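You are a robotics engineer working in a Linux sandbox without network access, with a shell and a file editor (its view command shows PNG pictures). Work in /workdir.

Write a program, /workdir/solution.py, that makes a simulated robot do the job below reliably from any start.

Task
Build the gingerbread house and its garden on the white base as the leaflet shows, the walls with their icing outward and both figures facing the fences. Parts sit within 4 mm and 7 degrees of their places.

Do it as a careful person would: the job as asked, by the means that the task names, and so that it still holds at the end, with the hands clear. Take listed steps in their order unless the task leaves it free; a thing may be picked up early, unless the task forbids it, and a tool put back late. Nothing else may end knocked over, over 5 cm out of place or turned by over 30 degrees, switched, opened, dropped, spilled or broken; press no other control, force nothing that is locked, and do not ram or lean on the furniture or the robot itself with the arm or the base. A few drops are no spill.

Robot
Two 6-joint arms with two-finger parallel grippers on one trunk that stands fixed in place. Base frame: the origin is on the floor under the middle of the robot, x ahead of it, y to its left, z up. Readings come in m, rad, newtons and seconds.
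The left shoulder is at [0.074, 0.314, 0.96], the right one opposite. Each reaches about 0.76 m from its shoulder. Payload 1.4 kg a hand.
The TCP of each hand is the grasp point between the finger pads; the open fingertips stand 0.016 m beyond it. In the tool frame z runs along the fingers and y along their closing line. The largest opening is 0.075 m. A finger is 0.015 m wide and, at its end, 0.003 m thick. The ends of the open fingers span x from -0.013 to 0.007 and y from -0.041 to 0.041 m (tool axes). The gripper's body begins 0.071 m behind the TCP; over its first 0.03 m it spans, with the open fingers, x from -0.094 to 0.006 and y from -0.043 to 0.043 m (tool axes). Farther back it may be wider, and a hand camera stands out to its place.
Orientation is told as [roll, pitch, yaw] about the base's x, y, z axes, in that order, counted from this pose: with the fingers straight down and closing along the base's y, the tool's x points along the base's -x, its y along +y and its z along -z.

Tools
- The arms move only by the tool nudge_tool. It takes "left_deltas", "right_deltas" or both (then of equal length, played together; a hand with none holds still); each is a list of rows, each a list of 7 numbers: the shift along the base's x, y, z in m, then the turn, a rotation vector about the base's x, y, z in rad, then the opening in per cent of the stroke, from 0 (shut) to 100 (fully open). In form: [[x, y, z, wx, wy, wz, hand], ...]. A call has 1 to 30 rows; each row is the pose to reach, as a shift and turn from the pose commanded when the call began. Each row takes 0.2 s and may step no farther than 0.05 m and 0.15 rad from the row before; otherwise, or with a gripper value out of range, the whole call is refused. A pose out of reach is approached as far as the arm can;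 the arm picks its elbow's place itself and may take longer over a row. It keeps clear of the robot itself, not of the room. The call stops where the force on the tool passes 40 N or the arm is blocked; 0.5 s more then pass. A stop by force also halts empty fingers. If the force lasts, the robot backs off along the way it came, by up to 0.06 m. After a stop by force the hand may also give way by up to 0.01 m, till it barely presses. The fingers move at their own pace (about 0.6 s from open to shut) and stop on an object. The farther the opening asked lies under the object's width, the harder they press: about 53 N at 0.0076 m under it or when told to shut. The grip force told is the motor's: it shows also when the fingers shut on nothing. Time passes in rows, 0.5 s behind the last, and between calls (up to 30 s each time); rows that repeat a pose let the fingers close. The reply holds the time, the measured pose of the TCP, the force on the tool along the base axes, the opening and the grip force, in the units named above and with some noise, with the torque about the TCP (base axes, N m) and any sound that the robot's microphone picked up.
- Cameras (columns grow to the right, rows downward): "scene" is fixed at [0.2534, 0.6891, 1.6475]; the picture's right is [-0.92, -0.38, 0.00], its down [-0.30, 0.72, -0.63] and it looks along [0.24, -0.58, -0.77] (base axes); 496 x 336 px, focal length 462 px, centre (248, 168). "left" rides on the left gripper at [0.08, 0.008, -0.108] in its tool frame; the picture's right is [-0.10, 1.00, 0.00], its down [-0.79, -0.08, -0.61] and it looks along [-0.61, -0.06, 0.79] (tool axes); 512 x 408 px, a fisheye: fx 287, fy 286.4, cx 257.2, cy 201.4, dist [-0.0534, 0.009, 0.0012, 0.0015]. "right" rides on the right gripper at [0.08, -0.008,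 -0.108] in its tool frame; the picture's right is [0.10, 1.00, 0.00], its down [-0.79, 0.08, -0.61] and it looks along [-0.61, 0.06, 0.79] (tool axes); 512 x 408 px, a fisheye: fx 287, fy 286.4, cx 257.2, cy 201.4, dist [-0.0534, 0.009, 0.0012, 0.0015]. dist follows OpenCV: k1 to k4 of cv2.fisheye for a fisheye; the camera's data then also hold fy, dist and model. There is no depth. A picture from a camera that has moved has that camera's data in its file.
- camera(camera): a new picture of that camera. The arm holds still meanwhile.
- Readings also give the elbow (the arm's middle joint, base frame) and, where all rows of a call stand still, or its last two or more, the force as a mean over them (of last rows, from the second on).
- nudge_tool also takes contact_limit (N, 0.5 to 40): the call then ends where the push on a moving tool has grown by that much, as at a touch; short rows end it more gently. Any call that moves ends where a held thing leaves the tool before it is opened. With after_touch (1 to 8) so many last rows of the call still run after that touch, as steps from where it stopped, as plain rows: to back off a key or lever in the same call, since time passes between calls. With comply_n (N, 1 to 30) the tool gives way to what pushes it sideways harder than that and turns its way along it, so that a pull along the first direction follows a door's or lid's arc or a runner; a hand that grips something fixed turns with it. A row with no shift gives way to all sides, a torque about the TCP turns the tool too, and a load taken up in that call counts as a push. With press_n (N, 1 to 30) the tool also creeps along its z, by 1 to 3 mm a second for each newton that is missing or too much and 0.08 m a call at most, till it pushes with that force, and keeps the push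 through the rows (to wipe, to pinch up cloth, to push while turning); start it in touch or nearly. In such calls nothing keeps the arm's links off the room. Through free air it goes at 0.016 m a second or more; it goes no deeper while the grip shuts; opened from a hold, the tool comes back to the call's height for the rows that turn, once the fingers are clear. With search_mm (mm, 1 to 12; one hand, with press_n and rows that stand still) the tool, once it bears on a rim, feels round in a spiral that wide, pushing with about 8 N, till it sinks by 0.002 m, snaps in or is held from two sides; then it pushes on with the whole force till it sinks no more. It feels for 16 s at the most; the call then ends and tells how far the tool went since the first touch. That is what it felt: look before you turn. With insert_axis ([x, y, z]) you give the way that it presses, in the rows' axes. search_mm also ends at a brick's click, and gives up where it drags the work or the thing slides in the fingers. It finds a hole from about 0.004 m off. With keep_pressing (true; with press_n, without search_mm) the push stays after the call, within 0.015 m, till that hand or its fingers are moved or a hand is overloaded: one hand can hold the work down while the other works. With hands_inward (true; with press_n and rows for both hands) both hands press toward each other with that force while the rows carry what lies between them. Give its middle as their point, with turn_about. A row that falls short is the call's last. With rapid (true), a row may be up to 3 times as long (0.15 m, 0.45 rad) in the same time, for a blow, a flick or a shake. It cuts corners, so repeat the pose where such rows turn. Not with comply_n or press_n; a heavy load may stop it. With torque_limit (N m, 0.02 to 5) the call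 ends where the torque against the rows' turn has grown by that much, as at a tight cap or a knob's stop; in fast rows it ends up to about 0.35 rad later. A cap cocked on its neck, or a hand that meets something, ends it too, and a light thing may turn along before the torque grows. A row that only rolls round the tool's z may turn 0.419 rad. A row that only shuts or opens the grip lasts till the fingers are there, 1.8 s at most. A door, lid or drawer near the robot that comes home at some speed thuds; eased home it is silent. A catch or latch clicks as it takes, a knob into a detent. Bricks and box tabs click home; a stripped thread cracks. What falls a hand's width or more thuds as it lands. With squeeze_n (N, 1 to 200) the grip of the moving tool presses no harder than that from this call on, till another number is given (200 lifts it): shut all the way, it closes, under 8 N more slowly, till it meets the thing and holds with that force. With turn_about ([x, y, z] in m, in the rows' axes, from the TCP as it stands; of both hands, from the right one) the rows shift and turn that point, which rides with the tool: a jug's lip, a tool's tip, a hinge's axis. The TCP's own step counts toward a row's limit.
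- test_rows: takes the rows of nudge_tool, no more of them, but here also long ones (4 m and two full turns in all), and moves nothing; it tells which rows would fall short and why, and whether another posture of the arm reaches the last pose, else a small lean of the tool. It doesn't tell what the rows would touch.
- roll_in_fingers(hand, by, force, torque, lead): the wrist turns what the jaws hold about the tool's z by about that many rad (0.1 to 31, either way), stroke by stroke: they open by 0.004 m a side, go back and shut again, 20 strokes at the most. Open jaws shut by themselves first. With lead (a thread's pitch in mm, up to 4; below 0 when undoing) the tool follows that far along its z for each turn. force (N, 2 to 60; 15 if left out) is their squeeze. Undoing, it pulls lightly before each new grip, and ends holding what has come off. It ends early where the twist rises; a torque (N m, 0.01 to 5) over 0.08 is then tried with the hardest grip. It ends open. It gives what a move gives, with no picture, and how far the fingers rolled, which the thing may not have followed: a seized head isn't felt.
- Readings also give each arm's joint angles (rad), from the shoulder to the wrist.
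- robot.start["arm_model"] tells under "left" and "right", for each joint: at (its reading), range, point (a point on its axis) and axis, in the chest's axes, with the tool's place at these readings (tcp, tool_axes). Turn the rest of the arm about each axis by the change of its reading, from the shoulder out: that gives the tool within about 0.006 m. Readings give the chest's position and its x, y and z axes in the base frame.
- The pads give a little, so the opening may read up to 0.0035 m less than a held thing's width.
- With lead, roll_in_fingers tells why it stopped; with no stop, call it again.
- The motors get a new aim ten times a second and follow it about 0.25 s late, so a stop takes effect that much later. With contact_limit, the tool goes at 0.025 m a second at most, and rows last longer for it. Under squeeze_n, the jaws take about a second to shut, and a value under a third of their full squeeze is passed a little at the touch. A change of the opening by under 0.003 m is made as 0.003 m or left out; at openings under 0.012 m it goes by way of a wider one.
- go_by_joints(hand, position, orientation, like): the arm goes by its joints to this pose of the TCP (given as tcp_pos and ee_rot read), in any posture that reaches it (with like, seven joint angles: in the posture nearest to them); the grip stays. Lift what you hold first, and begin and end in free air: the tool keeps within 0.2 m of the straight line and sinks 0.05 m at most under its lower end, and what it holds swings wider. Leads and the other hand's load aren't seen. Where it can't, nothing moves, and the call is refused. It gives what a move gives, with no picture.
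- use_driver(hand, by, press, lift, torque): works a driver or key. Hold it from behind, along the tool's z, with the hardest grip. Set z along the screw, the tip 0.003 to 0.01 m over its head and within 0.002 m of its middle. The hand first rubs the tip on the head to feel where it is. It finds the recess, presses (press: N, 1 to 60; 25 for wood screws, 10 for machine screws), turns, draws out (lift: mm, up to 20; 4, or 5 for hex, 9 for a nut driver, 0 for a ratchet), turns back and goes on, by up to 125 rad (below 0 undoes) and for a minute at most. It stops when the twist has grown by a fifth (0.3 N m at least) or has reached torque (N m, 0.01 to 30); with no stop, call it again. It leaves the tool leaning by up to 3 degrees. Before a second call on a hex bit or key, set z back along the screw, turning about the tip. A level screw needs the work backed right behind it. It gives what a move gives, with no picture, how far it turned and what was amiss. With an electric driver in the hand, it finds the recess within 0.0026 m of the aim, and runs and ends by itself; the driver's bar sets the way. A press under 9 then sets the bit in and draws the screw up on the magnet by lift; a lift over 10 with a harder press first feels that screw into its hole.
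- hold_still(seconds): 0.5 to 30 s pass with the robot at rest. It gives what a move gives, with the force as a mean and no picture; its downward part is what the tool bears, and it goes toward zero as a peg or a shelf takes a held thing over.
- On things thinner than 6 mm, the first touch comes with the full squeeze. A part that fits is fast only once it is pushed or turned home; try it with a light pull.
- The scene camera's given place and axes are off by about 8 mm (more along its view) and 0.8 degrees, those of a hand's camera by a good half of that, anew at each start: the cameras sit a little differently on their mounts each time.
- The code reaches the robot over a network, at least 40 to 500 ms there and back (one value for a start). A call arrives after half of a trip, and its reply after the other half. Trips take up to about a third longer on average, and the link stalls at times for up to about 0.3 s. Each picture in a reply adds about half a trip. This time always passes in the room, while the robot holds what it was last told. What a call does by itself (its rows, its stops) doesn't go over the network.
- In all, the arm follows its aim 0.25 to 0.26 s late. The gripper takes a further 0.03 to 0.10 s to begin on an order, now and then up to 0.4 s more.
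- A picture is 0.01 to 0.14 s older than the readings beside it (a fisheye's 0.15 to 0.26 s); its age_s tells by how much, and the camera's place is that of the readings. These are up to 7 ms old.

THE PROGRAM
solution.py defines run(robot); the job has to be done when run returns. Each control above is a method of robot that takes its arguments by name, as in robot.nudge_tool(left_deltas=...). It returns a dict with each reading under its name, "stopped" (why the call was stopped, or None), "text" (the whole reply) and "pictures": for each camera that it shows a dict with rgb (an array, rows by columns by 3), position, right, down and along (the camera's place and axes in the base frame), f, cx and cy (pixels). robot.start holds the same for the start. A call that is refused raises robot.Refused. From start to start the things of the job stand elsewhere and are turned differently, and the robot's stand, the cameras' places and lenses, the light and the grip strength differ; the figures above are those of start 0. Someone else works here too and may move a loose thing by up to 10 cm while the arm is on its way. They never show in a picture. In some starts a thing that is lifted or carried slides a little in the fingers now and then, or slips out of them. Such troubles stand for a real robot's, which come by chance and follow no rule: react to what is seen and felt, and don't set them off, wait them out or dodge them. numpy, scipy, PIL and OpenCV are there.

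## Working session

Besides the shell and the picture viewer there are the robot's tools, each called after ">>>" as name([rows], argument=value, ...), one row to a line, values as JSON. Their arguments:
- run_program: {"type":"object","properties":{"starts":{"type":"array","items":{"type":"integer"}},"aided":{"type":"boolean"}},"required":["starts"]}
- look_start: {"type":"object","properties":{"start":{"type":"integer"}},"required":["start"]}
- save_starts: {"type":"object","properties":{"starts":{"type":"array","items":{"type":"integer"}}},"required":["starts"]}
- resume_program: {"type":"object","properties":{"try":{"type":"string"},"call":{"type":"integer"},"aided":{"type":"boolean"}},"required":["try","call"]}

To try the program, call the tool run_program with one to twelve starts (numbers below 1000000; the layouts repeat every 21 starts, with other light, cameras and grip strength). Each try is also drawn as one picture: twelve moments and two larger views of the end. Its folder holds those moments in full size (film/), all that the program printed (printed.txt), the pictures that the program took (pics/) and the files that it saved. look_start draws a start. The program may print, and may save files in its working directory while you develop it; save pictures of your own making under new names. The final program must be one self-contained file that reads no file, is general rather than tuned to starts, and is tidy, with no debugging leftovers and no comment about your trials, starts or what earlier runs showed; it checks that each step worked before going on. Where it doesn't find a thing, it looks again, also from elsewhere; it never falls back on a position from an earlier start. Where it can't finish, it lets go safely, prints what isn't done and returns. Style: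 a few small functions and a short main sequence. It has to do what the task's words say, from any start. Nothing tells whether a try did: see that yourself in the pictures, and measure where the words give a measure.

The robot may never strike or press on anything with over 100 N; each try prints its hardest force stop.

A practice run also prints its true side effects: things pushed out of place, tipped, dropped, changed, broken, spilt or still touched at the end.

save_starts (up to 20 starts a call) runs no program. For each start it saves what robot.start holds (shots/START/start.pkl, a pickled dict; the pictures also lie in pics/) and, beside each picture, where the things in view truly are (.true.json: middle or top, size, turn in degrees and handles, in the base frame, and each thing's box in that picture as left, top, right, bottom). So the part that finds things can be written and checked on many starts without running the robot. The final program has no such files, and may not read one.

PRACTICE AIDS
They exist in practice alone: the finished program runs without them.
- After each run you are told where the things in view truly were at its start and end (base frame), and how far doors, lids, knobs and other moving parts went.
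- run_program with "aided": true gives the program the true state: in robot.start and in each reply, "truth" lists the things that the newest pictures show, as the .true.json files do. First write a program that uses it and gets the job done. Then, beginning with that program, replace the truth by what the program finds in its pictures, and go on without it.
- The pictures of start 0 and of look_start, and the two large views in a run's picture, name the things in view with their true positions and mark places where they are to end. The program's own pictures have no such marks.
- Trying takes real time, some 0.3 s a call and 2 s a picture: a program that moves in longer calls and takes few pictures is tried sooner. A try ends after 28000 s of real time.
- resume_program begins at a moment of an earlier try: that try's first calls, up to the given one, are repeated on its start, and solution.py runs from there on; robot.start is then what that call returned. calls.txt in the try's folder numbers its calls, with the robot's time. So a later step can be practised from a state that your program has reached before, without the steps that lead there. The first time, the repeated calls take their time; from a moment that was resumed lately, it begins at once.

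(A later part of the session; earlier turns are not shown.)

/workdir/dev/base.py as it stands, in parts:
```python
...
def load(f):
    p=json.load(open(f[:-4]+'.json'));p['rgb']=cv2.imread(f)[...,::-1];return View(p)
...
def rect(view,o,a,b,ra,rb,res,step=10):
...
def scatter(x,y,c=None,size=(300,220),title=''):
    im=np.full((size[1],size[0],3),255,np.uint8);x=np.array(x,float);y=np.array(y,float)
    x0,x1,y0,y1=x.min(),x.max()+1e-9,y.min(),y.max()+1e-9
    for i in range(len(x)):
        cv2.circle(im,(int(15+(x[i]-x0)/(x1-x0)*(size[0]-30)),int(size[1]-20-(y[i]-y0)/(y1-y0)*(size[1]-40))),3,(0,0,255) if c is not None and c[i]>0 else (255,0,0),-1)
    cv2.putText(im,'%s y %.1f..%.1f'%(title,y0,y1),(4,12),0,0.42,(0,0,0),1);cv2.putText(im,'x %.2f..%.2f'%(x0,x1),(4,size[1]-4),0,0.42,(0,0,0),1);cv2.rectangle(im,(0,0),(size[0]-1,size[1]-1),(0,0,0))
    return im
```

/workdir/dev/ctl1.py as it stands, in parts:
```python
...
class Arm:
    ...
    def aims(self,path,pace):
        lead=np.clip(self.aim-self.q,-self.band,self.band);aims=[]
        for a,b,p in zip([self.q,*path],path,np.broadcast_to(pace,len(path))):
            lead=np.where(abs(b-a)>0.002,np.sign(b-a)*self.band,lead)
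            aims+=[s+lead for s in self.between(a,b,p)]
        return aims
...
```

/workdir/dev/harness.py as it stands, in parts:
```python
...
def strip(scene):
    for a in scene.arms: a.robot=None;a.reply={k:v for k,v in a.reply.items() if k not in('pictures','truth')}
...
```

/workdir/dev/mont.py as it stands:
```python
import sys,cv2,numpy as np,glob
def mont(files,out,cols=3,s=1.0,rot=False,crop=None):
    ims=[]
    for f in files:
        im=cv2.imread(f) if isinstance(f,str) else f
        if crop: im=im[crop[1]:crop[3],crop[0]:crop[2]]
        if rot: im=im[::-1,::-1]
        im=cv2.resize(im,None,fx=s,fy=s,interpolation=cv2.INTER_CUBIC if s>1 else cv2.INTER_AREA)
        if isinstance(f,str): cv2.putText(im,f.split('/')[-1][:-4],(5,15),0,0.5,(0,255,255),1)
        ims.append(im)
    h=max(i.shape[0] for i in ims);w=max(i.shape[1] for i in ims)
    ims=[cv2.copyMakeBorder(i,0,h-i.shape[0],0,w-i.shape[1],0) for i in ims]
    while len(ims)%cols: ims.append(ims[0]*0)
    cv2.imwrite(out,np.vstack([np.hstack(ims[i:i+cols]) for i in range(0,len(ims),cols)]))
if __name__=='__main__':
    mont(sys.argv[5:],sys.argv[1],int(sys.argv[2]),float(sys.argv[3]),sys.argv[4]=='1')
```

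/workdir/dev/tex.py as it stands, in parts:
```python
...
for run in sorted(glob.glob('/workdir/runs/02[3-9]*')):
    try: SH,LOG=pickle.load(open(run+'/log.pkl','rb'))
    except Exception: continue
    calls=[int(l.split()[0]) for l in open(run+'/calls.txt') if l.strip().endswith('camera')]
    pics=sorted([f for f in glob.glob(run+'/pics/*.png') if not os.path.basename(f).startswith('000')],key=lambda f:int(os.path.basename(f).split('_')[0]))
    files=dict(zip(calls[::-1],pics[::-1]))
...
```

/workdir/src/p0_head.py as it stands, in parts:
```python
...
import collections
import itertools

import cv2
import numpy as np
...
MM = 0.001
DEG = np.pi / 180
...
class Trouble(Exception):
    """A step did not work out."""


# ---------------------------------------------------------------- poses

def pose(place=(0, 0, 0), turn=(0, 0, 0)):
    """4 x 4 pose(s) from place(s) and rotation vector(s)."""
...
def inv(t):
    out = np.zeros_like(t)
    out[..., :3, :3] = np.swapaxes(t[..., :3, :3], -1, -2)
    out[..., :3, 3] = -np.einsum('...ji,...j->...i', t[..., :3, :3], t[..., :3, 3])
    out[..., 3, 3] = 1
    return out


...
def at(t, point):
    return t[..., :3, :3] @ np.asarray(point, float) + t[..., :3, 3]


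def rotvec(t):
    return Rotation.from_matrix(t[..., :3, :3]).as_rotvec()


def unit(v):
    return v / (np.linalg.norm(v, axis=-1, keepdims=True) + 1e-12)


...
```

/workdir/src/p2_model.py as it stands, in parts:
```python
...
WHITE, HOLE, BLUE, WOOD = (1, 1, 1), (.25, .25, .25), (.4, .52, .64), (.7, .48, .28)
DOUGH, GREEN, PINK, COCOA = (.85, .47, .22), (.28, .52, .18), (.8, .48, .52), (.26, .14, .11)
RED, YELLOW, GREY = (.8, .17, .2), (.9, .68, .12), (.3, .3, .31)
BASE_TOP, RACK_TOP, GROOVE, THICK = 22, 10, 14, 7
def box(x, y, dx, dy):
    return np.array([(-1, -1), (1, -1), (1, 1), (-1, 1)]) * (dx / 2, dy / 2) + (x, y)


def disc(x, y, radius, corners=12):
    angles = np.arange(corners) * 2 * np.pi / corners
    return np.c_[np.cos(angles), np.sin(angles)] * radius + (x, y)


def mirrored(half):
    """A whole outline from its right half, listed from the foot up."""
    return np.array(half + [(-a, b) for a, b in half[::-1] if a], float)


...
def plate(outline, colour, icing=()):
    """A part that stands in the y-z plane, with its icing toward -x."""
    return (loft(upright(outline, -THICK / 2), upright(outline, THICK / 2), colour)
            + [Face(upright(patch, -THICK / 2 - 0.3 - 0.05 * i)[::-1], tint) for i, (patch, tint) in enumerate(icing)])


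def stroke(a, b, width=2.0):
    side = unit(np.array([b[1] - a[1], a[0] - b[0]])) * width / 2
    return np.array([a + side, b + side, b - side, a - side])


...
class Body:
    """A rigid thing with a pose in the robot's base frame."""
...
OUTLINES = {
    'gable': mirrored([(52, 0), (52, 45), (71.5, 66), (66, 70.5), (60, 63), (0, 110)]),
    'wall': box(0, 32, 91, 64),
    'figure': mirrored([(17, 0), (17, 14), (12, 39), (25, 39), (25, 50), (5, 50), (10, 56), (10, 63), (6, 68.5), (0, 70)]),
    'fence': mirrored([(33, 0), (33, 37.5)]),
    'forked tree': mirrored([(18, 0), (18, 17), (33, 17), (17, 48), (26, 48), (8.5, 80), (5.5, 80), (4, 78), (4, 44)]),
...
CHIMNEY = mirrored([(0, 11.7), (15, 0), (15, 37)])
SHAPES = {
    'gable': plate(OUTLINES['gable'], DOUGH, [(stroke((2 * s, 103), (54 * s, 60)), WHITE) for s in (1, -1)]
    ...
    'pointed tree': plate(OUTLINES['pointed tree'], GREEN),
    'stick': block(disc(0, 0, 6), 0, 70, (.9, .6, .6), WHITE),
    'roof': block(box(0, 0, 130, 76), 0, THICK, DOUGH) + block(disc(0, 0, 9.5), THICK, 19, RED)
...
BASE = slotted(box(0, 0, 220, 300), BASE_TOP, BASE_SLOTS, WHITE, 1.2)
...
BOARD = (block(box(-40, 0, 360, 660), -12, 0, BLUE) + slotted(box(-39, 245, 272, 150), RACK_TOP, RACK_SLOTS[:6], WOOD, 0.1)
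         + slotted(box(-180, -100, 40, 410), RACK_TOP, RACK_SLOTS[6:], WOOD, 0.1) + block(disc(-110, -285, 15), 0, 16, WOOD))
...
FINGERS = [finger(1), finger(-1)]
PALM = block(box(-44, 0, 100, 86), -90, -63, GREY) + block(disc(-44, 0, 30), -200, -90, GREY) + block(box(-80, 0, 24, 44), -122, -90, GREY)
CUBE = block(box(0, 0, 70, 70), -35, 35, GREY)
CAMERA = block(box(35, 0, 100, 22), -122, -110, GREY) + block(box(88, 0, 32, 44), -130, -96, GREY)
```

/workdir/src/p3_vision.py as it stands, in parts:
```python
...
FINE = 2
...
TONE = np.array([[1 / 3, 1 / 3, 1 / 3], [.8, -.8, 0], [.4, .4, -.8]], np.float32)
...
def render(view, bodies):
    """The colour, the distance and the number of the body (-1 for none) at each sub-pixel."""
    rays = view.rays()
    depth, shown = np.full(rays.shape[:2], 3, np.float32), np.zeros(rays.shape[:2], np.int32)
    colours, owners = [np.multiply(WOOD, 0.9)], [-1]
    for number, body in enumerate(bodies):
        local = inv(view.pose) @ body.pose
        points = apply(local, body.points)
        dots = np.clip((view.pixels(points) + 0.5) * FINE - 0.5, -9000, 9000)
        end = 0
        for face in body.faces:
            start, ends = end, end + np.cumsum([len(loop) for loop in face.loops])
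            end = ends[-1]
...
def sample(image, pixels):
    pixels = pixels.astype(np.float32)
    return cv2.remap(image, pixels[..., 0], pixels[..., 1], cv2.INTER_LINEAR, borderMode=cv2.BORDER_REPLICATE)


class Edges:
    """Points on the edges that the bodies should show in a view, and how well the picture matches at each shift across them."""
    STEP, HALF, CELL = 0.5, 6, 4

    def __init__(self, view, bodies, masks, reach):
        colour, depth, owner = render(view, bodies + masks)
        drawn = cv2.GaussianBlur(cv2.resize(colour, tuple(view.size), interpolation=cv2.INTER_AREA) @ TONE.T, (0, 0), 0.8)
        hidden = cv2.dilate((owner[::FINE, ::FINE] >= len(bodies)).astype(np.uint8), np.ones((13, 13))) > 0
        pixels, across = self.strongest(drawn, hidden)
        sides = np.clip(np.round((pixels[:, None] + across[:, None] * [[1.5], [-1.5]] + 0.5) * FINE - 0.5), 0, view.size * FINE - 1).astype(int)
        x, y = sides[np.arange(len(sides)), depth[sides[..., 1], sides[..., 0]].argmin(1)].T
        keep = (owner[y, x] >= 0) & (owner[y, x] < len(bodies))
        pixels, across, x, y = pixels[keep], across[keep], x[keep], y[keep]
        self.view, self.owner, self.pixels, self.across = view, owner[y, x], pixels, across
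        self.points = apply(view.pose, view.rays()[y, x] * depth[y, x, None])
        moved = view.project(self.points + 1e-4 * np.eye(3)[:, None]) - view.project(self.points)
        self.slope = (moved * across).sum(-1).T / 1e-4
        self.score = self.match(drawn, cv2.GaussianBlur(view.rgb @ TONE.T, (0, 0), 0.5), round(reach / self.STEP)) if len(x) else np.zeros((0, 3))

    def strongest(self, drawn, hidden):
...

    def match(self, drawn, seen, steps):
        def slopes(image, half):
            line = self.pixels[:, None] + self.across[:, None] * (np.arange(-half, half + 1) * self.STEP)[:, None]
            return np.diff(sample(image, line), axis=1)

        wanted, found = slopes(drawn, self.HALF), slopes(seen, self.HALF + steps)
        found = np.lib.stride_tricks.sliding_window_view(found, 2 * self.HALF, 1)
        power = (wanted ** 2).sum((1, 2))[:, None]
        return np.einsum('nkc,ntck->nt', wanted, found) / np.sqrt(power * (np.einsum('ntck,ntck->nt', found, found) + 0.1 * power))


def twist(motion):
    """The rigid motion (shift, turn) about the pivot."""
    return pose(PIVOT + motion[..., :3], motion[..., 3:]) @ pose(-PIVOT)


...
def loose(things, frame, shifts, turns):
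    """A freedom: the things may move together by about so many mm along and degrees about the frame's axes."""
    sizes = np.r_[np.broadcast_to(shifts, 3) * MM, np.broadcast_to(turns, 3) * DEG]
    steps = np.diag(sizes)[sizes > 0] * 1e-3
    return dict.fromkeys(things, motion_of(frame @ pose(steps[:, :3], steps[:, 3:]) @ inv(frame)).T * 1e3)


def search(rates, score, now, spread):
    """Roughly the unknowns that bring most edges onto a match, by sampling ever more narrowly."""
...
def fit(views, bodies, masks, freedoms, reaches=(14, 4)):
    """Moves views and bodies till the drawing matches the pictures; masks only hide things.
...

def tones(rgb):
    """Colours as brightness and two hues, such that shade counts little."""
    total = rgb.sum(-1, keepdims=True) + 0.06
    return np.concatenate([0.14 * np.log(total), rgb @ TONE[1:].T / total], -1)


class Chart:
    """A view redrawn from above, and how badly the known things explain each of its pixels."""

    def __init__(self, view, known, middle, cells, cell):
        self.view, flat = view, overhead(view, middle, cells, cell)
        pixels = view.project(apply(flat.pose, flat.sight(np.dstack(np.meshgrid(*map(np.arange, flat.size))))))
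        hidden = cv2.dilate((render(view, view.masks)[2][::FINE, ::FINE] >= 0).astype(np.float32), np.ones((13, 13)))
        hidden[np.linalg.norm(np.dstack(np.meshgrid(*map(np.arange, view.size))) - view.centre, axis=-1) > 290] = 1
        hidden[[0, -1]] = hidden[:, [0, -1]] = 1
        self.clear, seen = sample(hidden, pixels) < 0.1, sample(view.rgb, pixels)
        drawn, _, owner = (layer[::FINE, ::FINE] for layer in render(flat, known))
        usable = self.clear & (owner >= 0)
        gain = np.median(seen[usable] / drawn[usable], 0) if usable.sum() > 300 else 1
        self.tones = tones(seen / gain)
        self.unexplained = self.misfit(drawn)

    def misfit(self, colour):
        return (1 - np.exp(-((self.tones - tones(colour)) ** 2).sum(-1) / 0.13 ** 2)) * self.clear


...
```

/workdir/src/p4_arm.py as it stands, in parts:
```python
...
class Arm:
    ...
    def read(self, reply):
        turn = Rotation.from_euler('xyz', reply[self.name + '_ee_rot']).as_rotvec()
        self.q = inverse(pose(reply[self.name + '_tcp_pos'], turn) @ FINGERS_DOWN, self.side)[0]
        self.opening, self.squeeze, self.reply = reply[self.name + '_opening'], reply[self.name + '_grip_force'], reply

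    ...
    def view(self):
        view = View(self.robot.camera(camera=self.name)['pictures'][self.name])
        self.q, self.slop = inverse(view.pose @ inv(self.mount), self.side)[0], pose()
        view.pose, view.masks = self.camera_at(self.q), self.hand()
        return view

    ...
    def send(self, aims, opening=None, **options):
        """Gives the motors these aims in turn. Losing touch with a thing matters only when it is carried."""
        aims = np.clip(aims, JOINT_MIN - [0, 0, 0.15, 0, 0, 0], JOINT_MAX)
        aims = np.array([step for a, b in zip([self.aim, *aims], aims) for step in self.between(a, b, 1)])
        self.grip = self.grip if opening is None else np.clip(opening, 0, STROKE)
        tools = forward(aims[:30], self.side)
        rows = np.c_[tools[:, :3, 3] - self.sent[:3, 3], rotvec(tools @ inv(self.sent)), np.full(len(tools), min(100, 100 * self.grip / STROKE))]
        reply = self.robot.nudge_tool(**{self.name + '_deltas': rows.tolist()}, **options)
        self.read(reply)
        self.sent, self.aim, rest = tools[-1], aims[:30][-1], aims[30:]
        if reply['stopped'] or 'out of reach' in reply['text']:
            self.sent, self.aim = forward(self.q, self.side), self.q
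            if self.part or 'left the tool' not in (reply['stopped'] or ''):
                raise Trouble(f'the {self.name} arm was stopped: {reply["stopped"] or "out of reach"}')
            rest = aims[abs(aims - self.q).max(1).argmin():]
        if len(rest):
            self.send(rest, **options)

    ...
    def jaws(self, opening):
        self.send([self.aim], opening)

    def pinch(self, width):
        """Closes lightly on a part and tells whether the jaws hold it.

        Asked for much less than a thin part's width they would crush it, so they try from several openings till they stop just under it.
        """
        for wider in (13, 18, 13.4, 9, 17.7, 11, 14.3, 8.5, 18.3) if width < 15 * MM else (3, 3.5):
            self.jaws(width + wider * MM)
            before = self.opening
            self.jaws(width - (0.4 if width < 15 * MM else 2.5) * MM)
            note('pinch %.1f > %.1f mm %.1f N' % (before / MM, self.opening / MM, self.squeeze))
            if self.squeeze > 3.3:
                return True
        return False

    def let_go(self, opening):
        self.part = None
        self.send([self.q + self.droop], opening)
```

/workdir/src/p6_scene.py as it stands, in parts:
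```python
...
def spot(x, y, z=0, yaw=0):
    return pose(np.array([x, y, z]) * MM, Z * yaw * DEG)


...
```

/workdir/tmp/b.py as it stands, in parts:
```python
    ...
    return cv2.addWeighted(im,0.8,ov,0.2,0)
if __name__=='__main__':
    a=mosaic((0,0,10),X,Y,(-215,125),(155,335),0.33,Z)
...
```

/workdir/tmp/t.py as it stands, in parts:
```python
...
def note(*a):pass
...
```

View /workdir/tmp/m.png

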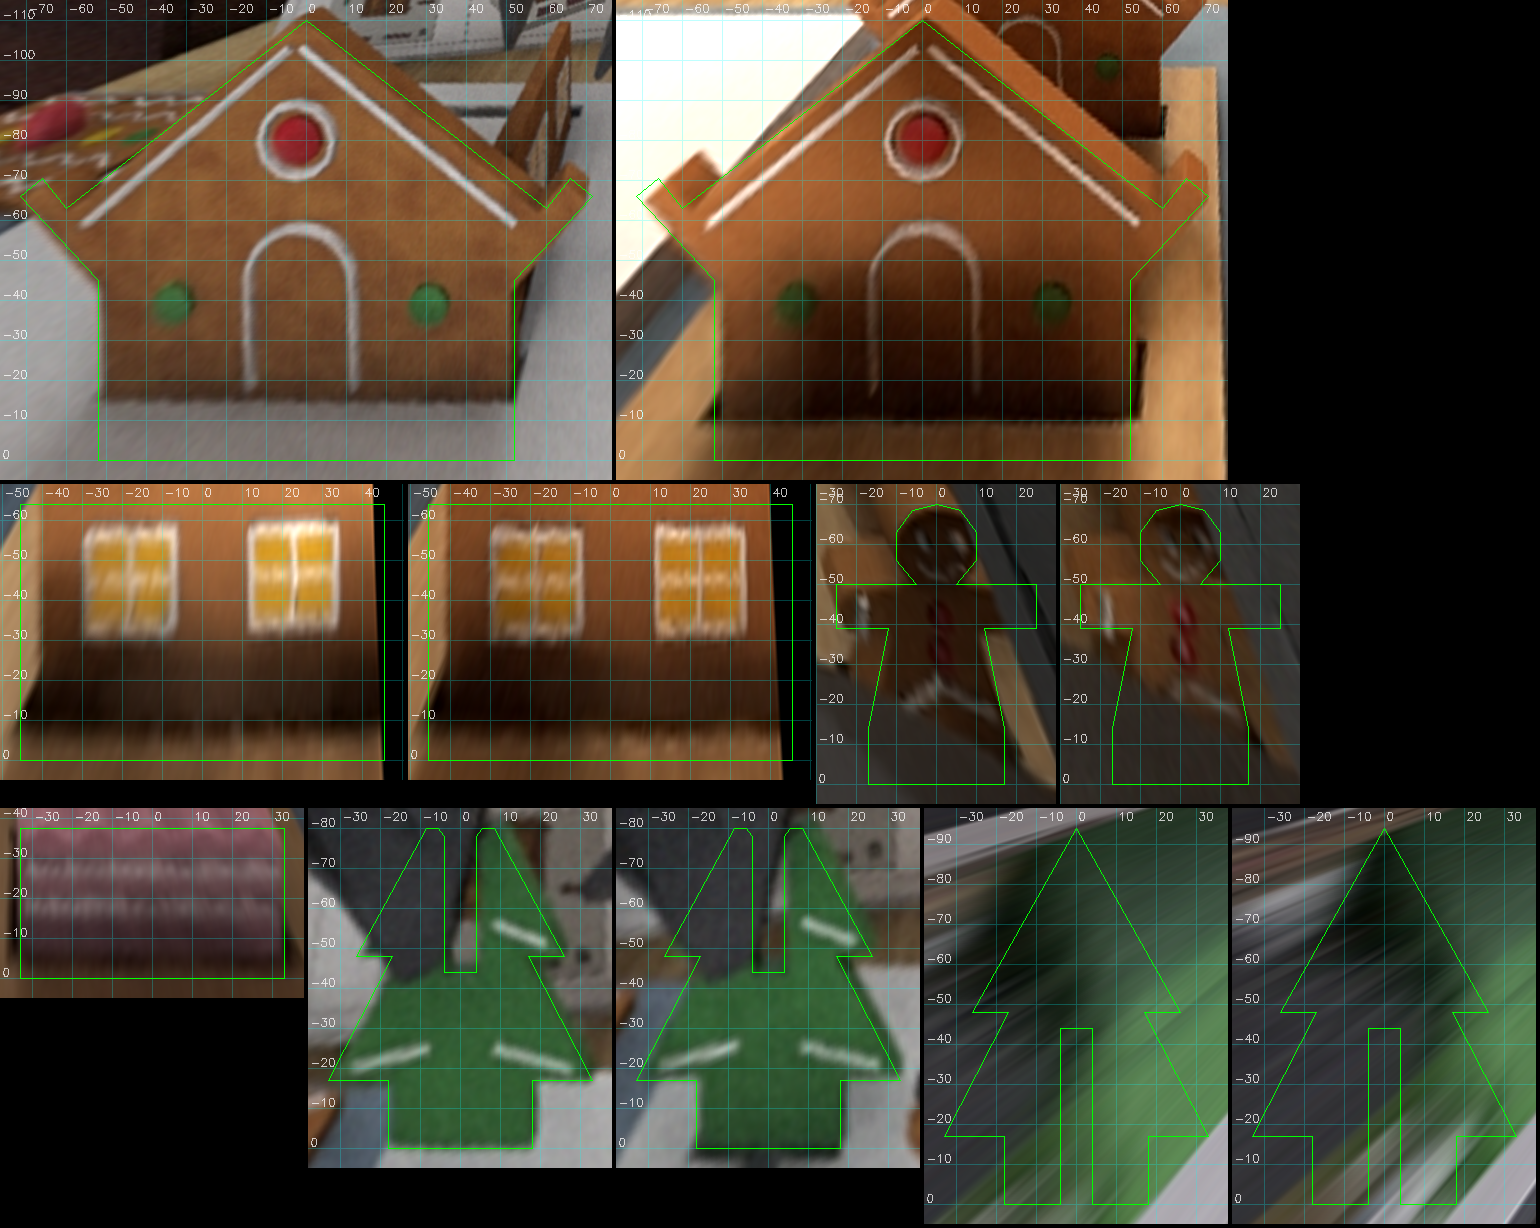

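```bash
cd /workdir; cat > tmp/g5.py <<'E'
import pickle,numpy as np,cv2
exec(open('/workdir/dev/base.py').read())
a=np.array(pickle.load(open('/workdir/runs/029_start32/R.pkl','rb')),float)
ims=[scatter(a[:,3]-a[:,2],a[:,4]-a[:,2],size=(700,400),title='open: travel done vs asked'),scatter((a[:,3]-a[:,2])%2,a[:,4]-a[:,3],size=(700,400),title='open: err vs travel mod 2'),
 scatter((a[:,8]-a[:,9])%2,a[:,10]-a[:,9],size=(700,400),title='close: err vs travel mod 2'),scatter(a[:,3],a[:,4]%1,size=(700,400),title='open: landing frac vs asked')]
mont(ims,'/workdir/tmp/m.png',2)
E
python3 tmp/g5.py
```

```text
(no output)
```

View /workdir/tmp/m.png

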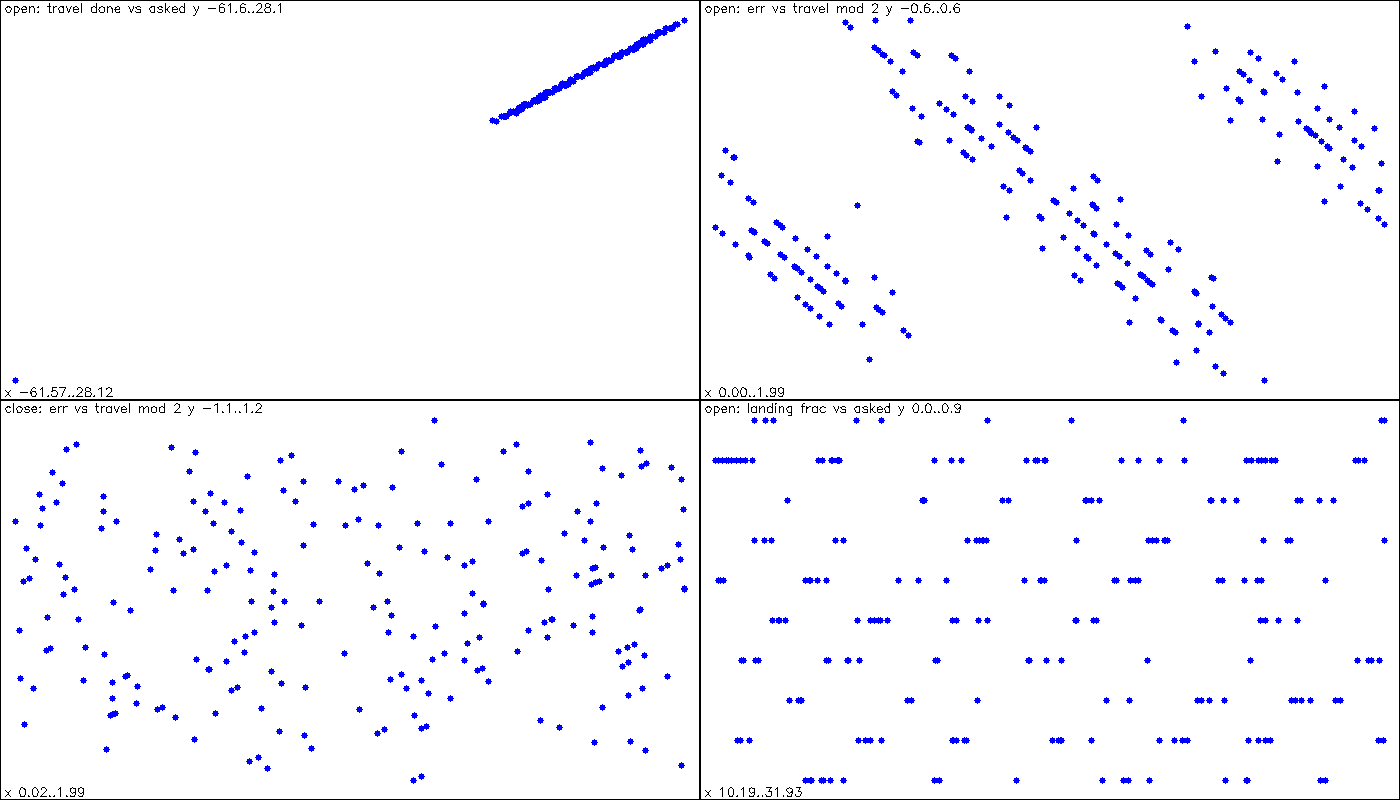

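```bash
cd /workdir; cp -r src tmp/src_v1; python3 - <<'E'
import re
def sub(f,a,b):
    s=open(f).read();assert s.count(a)==1,(f,a,s.count(a));open(f,'w').write(s.replace(a,b))
f='src/p3_vision.py'
sub(f,"colours, owners = [np.multiply(WOOD, 0.9)], [-1]","colours, owners = [(0, 0, 0.3)], [-1]")
sub(f,'''class Edges:
''','''def tones(rgb):
    """Colours as brightness and two hues, such that shade counts little."""
    total = rgb.sum(-1, keepdims=True) + 0.06
    return np.concatenate([0.14 * np.log(total), rgb @ TONE[1:].T / total], -1)


def balanced(seen, drawn, usable):
    """The picture with the brightness and the colour cast of the drawing."""
    return seen / np.maximum(np.median(seen[usable] / drawn[usable], 0), 0.1) if usable.sum() > 300 else seen


class Edges:
''')
sub(f,'''        drawn = cv2.GaussianBlur(cv2.resize(colour, tuple(view.size), interpolation=cv2.INTER_AREA) @ TONE.T, (0, 0), 0.8)
        hidden = cv2.dilate((owner[::FINE, ::FINE] >= len(bodies)).astype(np.uint8), np.ones((13, 13))) > 0
''','''        drawn = cv2.GaussianBlur(cv2.resize(colour, tuple(view.size), interpolation=cv2.INTER_AREA) @ TONE.T, (0, 0), 0.8)
        hidden = cv2.dilate((owner[::FINE, ::FINE] >= len(bodies)).astype(np.uint8), np.ones((13, 13))) > 0
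        seen = cv2.GaussianBlur(balanced(view.rgb, colour[::FINE, ::FINE], (owner[::FINE, ::FINE] >= 0) & ~hidden), (0, 0), 0.5)
''')
sub(f,'''        x, y = sides[np.arange(len(sides)), depth[sides[..., 1], sides[..., 0]].argmin(1)].T
        keep = (owner[y, x] >= 0) & (owner[y, x] < len(bodies))
        pixels, across, x, y = pixels[keep], across[keep], x[keep], y[keep]
''','''        nearer, owners = depth[sides[..., 1], sides[..., 0]].argmin(1), owner[sides[..., 1], sides[..., 0]]
        x, y = sides[np.arange(len(sides)), nearer].T
        keep = (owner[y, x] >= 0) & (owner[y, x] < len(bodies))
        pixels, across, x, y, outer = pixels[keep], (across * (2 * nearer - 1)[:, None])[keep], x[keep], y[keep], owners.min(1)[keep] < 0
''')
sub(f,'''        self.score = self.match(drawn, cv2.GaussianBlur(view.rgb @ TONE.T, (0, 0), 0.5), round(reach / self.STEP)) if len(x) else np.zeros((0, 3))
''','''        if len(x):
            seen = self.profiles(seen, self.HALF + round(reach / self.STEP))
            self.score = self.match(self.profiles(drawn, self.HALF), seen @ TONE.T)
            self.score[outer] = self.match_outline(colour[y, x][outer], seen[outer])
''')
s=open(f).read();a=s.index("    def match(self, drawn, seen, steps):");b=s.index("def twist(")
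s=s[:a]+'''    def profiles(self, image, half):
        """Colours along lines across the edges, from their nearer side outward."""
        return sample(image, self.pixels[:, None] + self.across[:, None] * (np.arange(-half, half + 1) * self.STEP)[:, None])

    def slopes(self, profiles):
        return np.lib.stride_tricks.sliding_window_view(np.diff(profiles, axis=1), 2 * self.HALF, 1)

    def match(self, drawn, seen):
        wanted, found = self.slopes(drawn)[:, 0], self.slopes(seen)
        power = (wanted ** 2).sum((1, 2))[:, None]
        return np.einsum('nck,ntck->nt', wanted, found) / np.sqrt(power * (np.einsum('ntck,ntck->nt', found, found) + 0.1 * power))

    def match_outline(self, colours, seen):
        """Before an unknown background any step will do that leads away from the body's hue."""
        step, found = unit(np.exp(-0.5 * ((np.arange(2 * self.HALF) - self.HALF + 0.5) / 2) ** 2)), self.slopes(seen @ TONE.T)
        sharp = np.linalg.norm(found @ step, axis=-1) / np.sqrt(np.einsum('ntck,ntck->nt', found, found) + 6e-4)
        off = np.linalg.norm((tones(seen) - tones(colours)[:, None])[..., 1:], axis=-1)
        inner, outer = off[:, 2:2 - 2 * self.HALF], off[:, 2 * self.HALF - 2:-2]
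        return sharp * np.clip((outer - inner) / 0.06, 0, 1) * np.clip(1.8 - inner / 0.14, 0, 1)


'''+s[b:]
a=s.rindex("def tones(rgb):");b=s.index("class Chart:");s=s[:a]+s[b:]
s=s.replace('''        usable = self.clear & (owner >= 0)
        gain = np.median(seen[usable] / drawn[usable], 0) if usable.sum() > 300 else 1
        self.tones = tones(seen / gain)
        self.unexplained = self.misfit(drawn)
''','''        self.tones = tones(balanced(seen, drawn, self.clear & (owner >= 0)))
        self.unexplained = self.misfit(np.where(owner[..., None] < 0, np.multiply(WOOD, 0.9), drawn))
''')
open(f,'w').write(s)

f='src/p2_model.py'
s=open(f).read();a=s.index("SHAPES = {");b=s.index("    'stick': block")
s=s[:a]+'''DOOR = mirrored([(13, 17), (13, 45), (11.3, 51.5), (6.5, 56.3), (0, 58)])
GARLANDS = [(stroke((8 * s, z), (y * s, z - 5.5)), WHITE) for s in (1, -1) for y, z in ((27, 25), (21, 56))]
SHAPES = {
    'gable': plate(OUTLINES['gable'], DOUGH, [(stroke((2 * s, 103), (54 * s, 59)), WHITE) for s in (1, -1)]
                   + [(disc(0, 80, 10), WHITE), (disc(0, 80, 8), DOUGH), (disc(0, 80, 6.5), RED)]
                   + [(disc(32 * s, 39, 4.8), GREEN) for s in (1, -1)] + [(stroke(a, b), WHITE) for a, b in zip(DOOR, DOOR[1:])]),
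    'wall': plate(OUTLINES['wall'], DOUGH, [(box(21 * s, 45, 23, 26), WHITE) for s in (1, -1)]
                  + [(box(21 * s + y, 45 + z, 8.6, 10), YELLOW) for s in (1, -1) for y in (5.2, -5.2) for z in (6, -6)]),
    'figure': plate(OUTLINES['figure'], DOUGH, [(stroke((19 * s, 40.5), (19 * s, 48.5)), WHITE) for s in (1, -1)]
                    + [(disc(0, z, 2.6), RED) for z in (34, 42)]),
    'fence': plate(OUTLINES['fence'], PINK),
    'forked tree': plate(OUTLINES['forked tree'], GREEN, GARLANDS),
    'pointed tree': plate(OUTLINES['pointed tree'], GREEN, GARLANDS),
'''+s[b:]
s=s.replace("-THICK / 2 - 0.3 - 0.05 * i","-THICK / 2 - 0.3 - 0.03 * i")
open(f,'w').write(s)

f='src/p4_arm.py'
s=open(f).read();a=s.index("    def pinch(self");b=s.index("    def let_go")
s=s[:a]+'''    def pinch(self, width):
        """Closes lightly on a part and tells whether the jaws hold it.

        The jaws travel by whole millimetres and crush a thin part when they stop at the wrong fraction, so they first seek an opening that suits.
        """
        for asked in width - np.array([0.4, 0.4, 0.4, 1.4, 1.4, 2.4]) * MM:
            for seek in range(30):
                if self.opening > width + 5 * MM and abs((self.opening - asked) / MM % 1 - 0.45) < 0.11:
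                    break
                self.jaws(self.opening - 3.3 * MM if self.opening > width + 9.5 * MM else width + (18 + seek * 0.3 % 2) * MM)
            before, t0 = self.opening, self.reply['clock']
            self.jaws(asked)
            note('pinch %d: %.1f > %.1f mm %.1f N %.1f s' % (seek, before / MM, self.opening / MM, self.squeeze, self.reply['clock'] - t0))
            if self.squeeze > 2.9:
                return True
        self.jaws(width + 20 * MM)
        return False

'''+s[b:]
s=s.replace('''            if self.part or 'left the tool' not in (reply['stopped'] or ''):
                raise Trouble(f'the {self.name} arm was stopped: {reply["stopped"] or "out of reach"}')
            rest = aims[abs(aims - self.q).max(1).argmin():]
''','''            row = re.search(r'row (\\d+).*left the tool', reply['stopped'] or '')
            if not row:
                raise Trouble(f'the {self.name} arm was stopped: {reply["stopped"] or "out of reach"}')
            rest = aims[int(row[1]) - 1:]
        if self.part and self.squeeze < 1.2:
            raise Dropped(f'the {self.part.name} has left the fingers')
''').replace('''"""Gives the motors these aims in turn. Losing touch with a thing matters only when it is carried."""''','''"""Gives the motors these aims in turn. A light grip is at times told as lost, so the squeeze decides about that."""''')
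open(f,'w').write(s)
f='src/p0_head.py'
sub(f,"import itertools\n","import itertools\nimport re\n")
sub(f,'''    """A step did not work out."""
''','''    """A step did not work out."""


class Dropped(Trouble):
    """A part has left the fingers."""
''')
E
cat > dev/refit.py <<'E'
# usage: refit.py run index n1 [n2] ; refits one part in the logged, placed views
exec(open('/workdir/dev/base.py').read())
def logged(run):
    run=glob.glob('/workdir/runs/'+run.replace('_','_start'))[0];SH,LOG=pickle.load(open(run+'/log.pkl','rb'))
    calls=[int(l.split()[0]) for l in open(run+'/calls.txt') if l.strip().endswith('camera')]
    pics=sorted([f for f in glob.glob(run+'/pics/*.png') if not os.path.basename(f).startswith('000')],key=lambda f:int(os.path.basename(f).split('_')[0]))
    return SH,dict(zip(calls[::-1],pics[::-1]))
FACES=dict(SHAPES,board=BOARD,base=BASE)
def state(SH,files,n):
    sh=[x for x in SH if x[0]==n];k=2 if n-1 in files else 1;V=[]
    for x,m in zip(sh[-k:],range(n-k+1,n+1)):
        v=load(files[m]);v.pose=x[1];v.masks=[Body('h',f,p) for f,p in zip([PALM]+FINGERS+[PALM]+FINGERS+[CAMERA]+[CUBE]*8,x[3])];V.append(v)
    return V,[Body(k,FACES[k],p) for k,p in sh[-1][2]]
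if __name__=='__main__' and len(sys.argv)>1:
    for a in sys.argv[1:]:
        run,i,n=a.split(':');SH,files=logged(run);V,B=state(SH,files,int(n));p=B[2+int(i)];p0=p.pose.copy();t=time.time()
        for _ in range(2):
            f,ag=fit(V,B,[],[loose([p],p.pose,(1,1.5,3),(3,4,0.6))],(10,4));d=inv(B[1].pose)@p.pose
            print(a,p.name,ag[p],ag[B[0]],ag[B[1]],d[:3,3]*1e3,rotvec(inv(p0)@p.pose)/DEG,'was',(inv(B[1].pose)@p0)[:3,3]*1e3,'%.1fs'%(time.time()-t))
E
python3 dev/refit.py 028_11:1:56 028_11:1:45 028_11:3:125 028_11:2:163 028_11:8:195
```

```text
028_11:1:56 gable [164 211] [353 451] [940 940] [83.5  0.2  4.5] [-0.6 -0.2  0. ] was [83.7 -0.2  4.5] 0.5s
028_11:1:56 gable [164 214] [353 451] [940 940] [83.3  0.2  4.6] [-0.6 -0.3 -0. ] was [83.7 -0.2  4.5] 0.8s
028_11:1:45 gable [120 177] [363 445] [963 966] [81.7  5.  37.1] [-1.   0.2 -0.3] was [81.4  5.9 40.1] 0.5s
028_11:1:45 gable [124 177] [363 445] [964 967] [81.8  4.8 37.1] [-0.7  0.3 -0.4] was [81.4  5.9 40.1] 0.7s
028_11:3:125 wall [157 206] [187 337] [731 774] [ 35.9 -42.3   2.5] [ 0.1 -1.6 -0.1] was [ 35.3 -43.4   7.2] 0.5s
028_11:3:125 wall [161 206] [187 337] [729 773] [ 36.1 -42.3   2.4] [-0.  -1.5  0. ] was [ 35.3 -43.4   7.2] 0.7s
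028_11:2:163 wall [ 94 169] [304 414] [715 747] [34.2 45.7  7.5] [-0.3  0.5  0.1] was [34.4 45.1  7.6] 0.5s
028_11:2:163 wall [ 94 175] [304 414] [714 747] [34.3 45.8  7.4] [-0.4  0.5  0.2] was [34.4 45.1  7.6] 0.8s
028_11:8:195 forked tree [110 134] [296 407] [896 994] [  39.9 -114.1    8.9] [-0.   0.1  0.1] was [  39.9 -114.     8.7] 0.5s
028_11:8:195 forked tree [112 134] [296 407] [896 994] [  39.8 -114.2    8.9] [-0.1  0.1  0.2] was [  39.9 -114.     8.7] 0.8s
```

```bash
cd /workdir; sed -i "s/'gable': mirrored(\[(52, 0), (52, 45), (71.5, 66), (66, 70.5), (60, 63), (0, 110)\])/'gable': mirrored([(52, 0), (52, 40.5), (71.5, 65.3), (66, 69.6), (60.5, 62.6), (0, 110)])/" src/p2_model.py; python3 dev/refit.py 028_11:1:56 028_11:1:45; python3 dev/show.py 028_11 2.6 2 124 125
```

```text
028_11:1:56 gable [160 213] [352 449] [941 941] [83.7  0.2  4.7] [-0.1 -0.1 -0. ] was [83.7 -0.2  4.5] 0.5s
028_11:1:56 gable [157 211] [352 449] [939 939] [83.5  0.2  4.9] [-0.1 -0.1 -0. ] was [83.7 -0.2  4.5] 0.8s
028_11:1:45 gable [141 180] [362 445] [963 966] [82.1  5.1 38.7] [-0.5  0.6 -0.5] was [81.4  5.9 40.1] 0.5s
028_11:1:45 gable [144 180] [362 445] [964 967] [82.4  4.7 38.6] [-0.3  0.7 -0.7] was [81.4  5.9 40.1] 0.7s
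```

View /workdir/tmp/m.png

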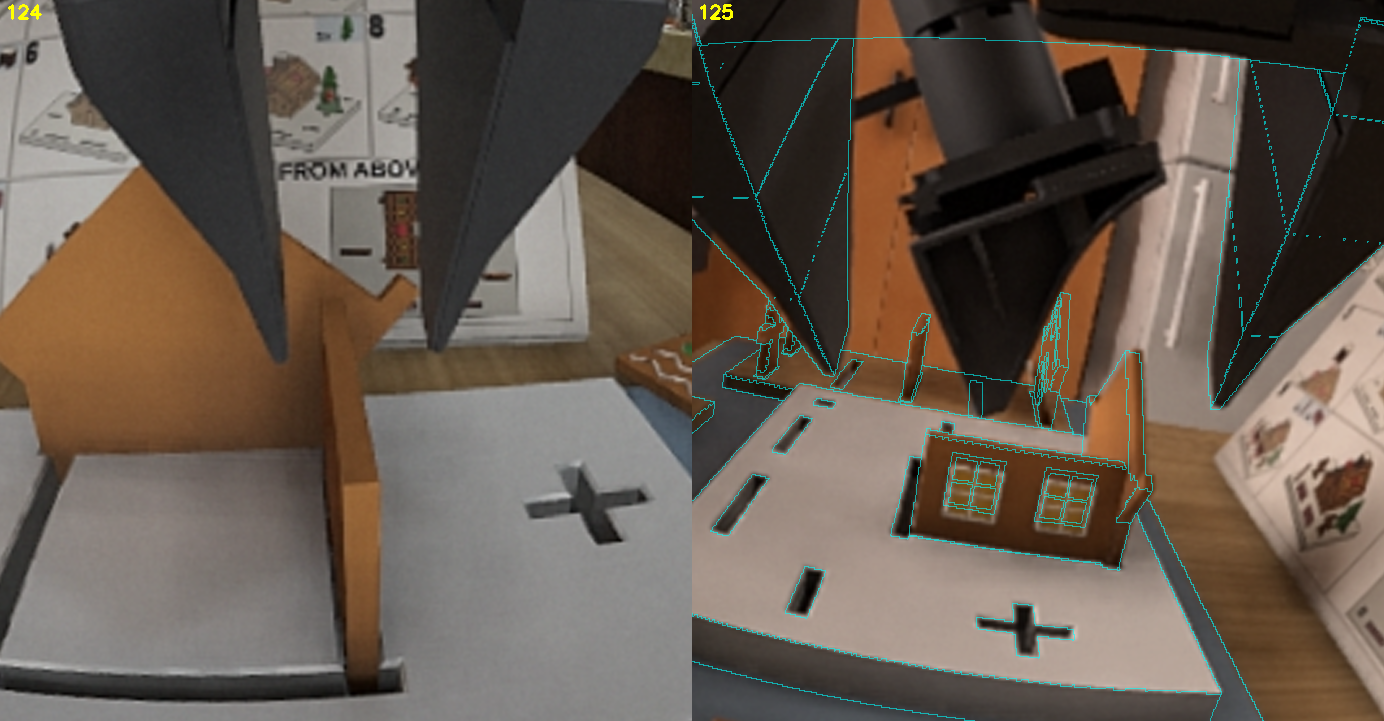

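```bash
cd /workdir; cat > dev/face.py <<'E'
# usage: face.py run:n:index[:x,y,z,yaw] ... ; rectifies the visible face of a part (at a nominal pose on the base if given) with the model drawn
sys_argv=__import__('sys').argv[1:];__import__('sys').argv=['x'];exec(open('/workdir/dev/refit.py').read());ims=[]
for a in sys_argv:
    run,n,i,*w=a.split(':');SH,files=logged(run);V,B=state(SH,files,int(n));v=V[-1];p=B[2+int(i)]
    if w: p.pose=B[1].pose@spot(*map(float,w[0].split(',')))
    P=p.pose;name=p.name;s=np.sign((inv(P)@v.pose)[0,3]);v.rgb*=min(2.5,0.8/np.percentile(v.rgb,80))
    W=abs(OUTLINES[name][:,0]).max()+6;H=OUTLINES[name][:,1].max()+8;res=0.25
    im=rect(v,at(P,X*s*3.5*MM),P[:3,1],-P[:3,2],(-W,W),(-H,4),res);ov=im.copy()
    for f in p.faces:
        if f.normal[0]*s>0.9: c=f.corners[0];cv2.polylines(ov,[np.round(np.c_[c[:,1]+W,H-c[:,2]]/res).astype(np.int32)],True,(0,255,0),1)
    im=cv2.addWeighted(im,0.5,ov,0.5,0)
    cv2.putText(im,'%s %s'%(n,'icing' if s<0 else 'back'),(30,30),0,0.5,(0,255,255),1);ims.append(im)
H=max(i.shape[0] for i in ims);cv2.imwrite('/workdir/tmp/m.png',np.hstack([np.pad(i,((0,H-i.shape[0]),(0,4),(0,0))) for i in ims]))
E
grep -n "hold\|placed" runs/028_start11/out.txt | tail -6 | cut -c1-100;  python3 dev/face.py 028_11:56:1:84.5,0,8,180 028_11:125:3:35,-44.5,8,90 028_11:231:5
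```

```text
135:[184]   hold 0.65 3.8 N [0.6 0.  1.9] [-0.5  0.3  0.8] | est-true [4.2 1.1 1.3] yaw 1.7 tilt 0/1
139:[187]   hold 0.63 3.9 N [ 0.6 -0.   2.1] [-1.   0.3  0.9] | est-true [4.3 1.5 0.7] yaw 1.8 tilt 
143:[190]   hold 0.53 3.9 N [ 0.7 -0.3  2.4] [-1.3  0.2  0.9] | est-true [3.6 1.4 1.3] yaw 1.8 tilt 
147:[195]   placed 0.64 [-0.1 -0.   0.7] [0.7 0.4 0.1] | est-true [3.6 0.9 0.7] yaw 1.7 tilt 1/0
173:[231]   hold 0.68 5.7 N [0.3 1.3 0.5] [ 0.7  0.1 -0.3] | est-true [ 0.4 -0.3  0.4] yaw 0.5 tilt 
176:[234]   hold 0.58 5.4 N [0.7 1.4 0.7] [ 0.6  0.1 -0.5] | est-true [ 1.5 -0.1  0.3] yaw 0.1 tilt 
```

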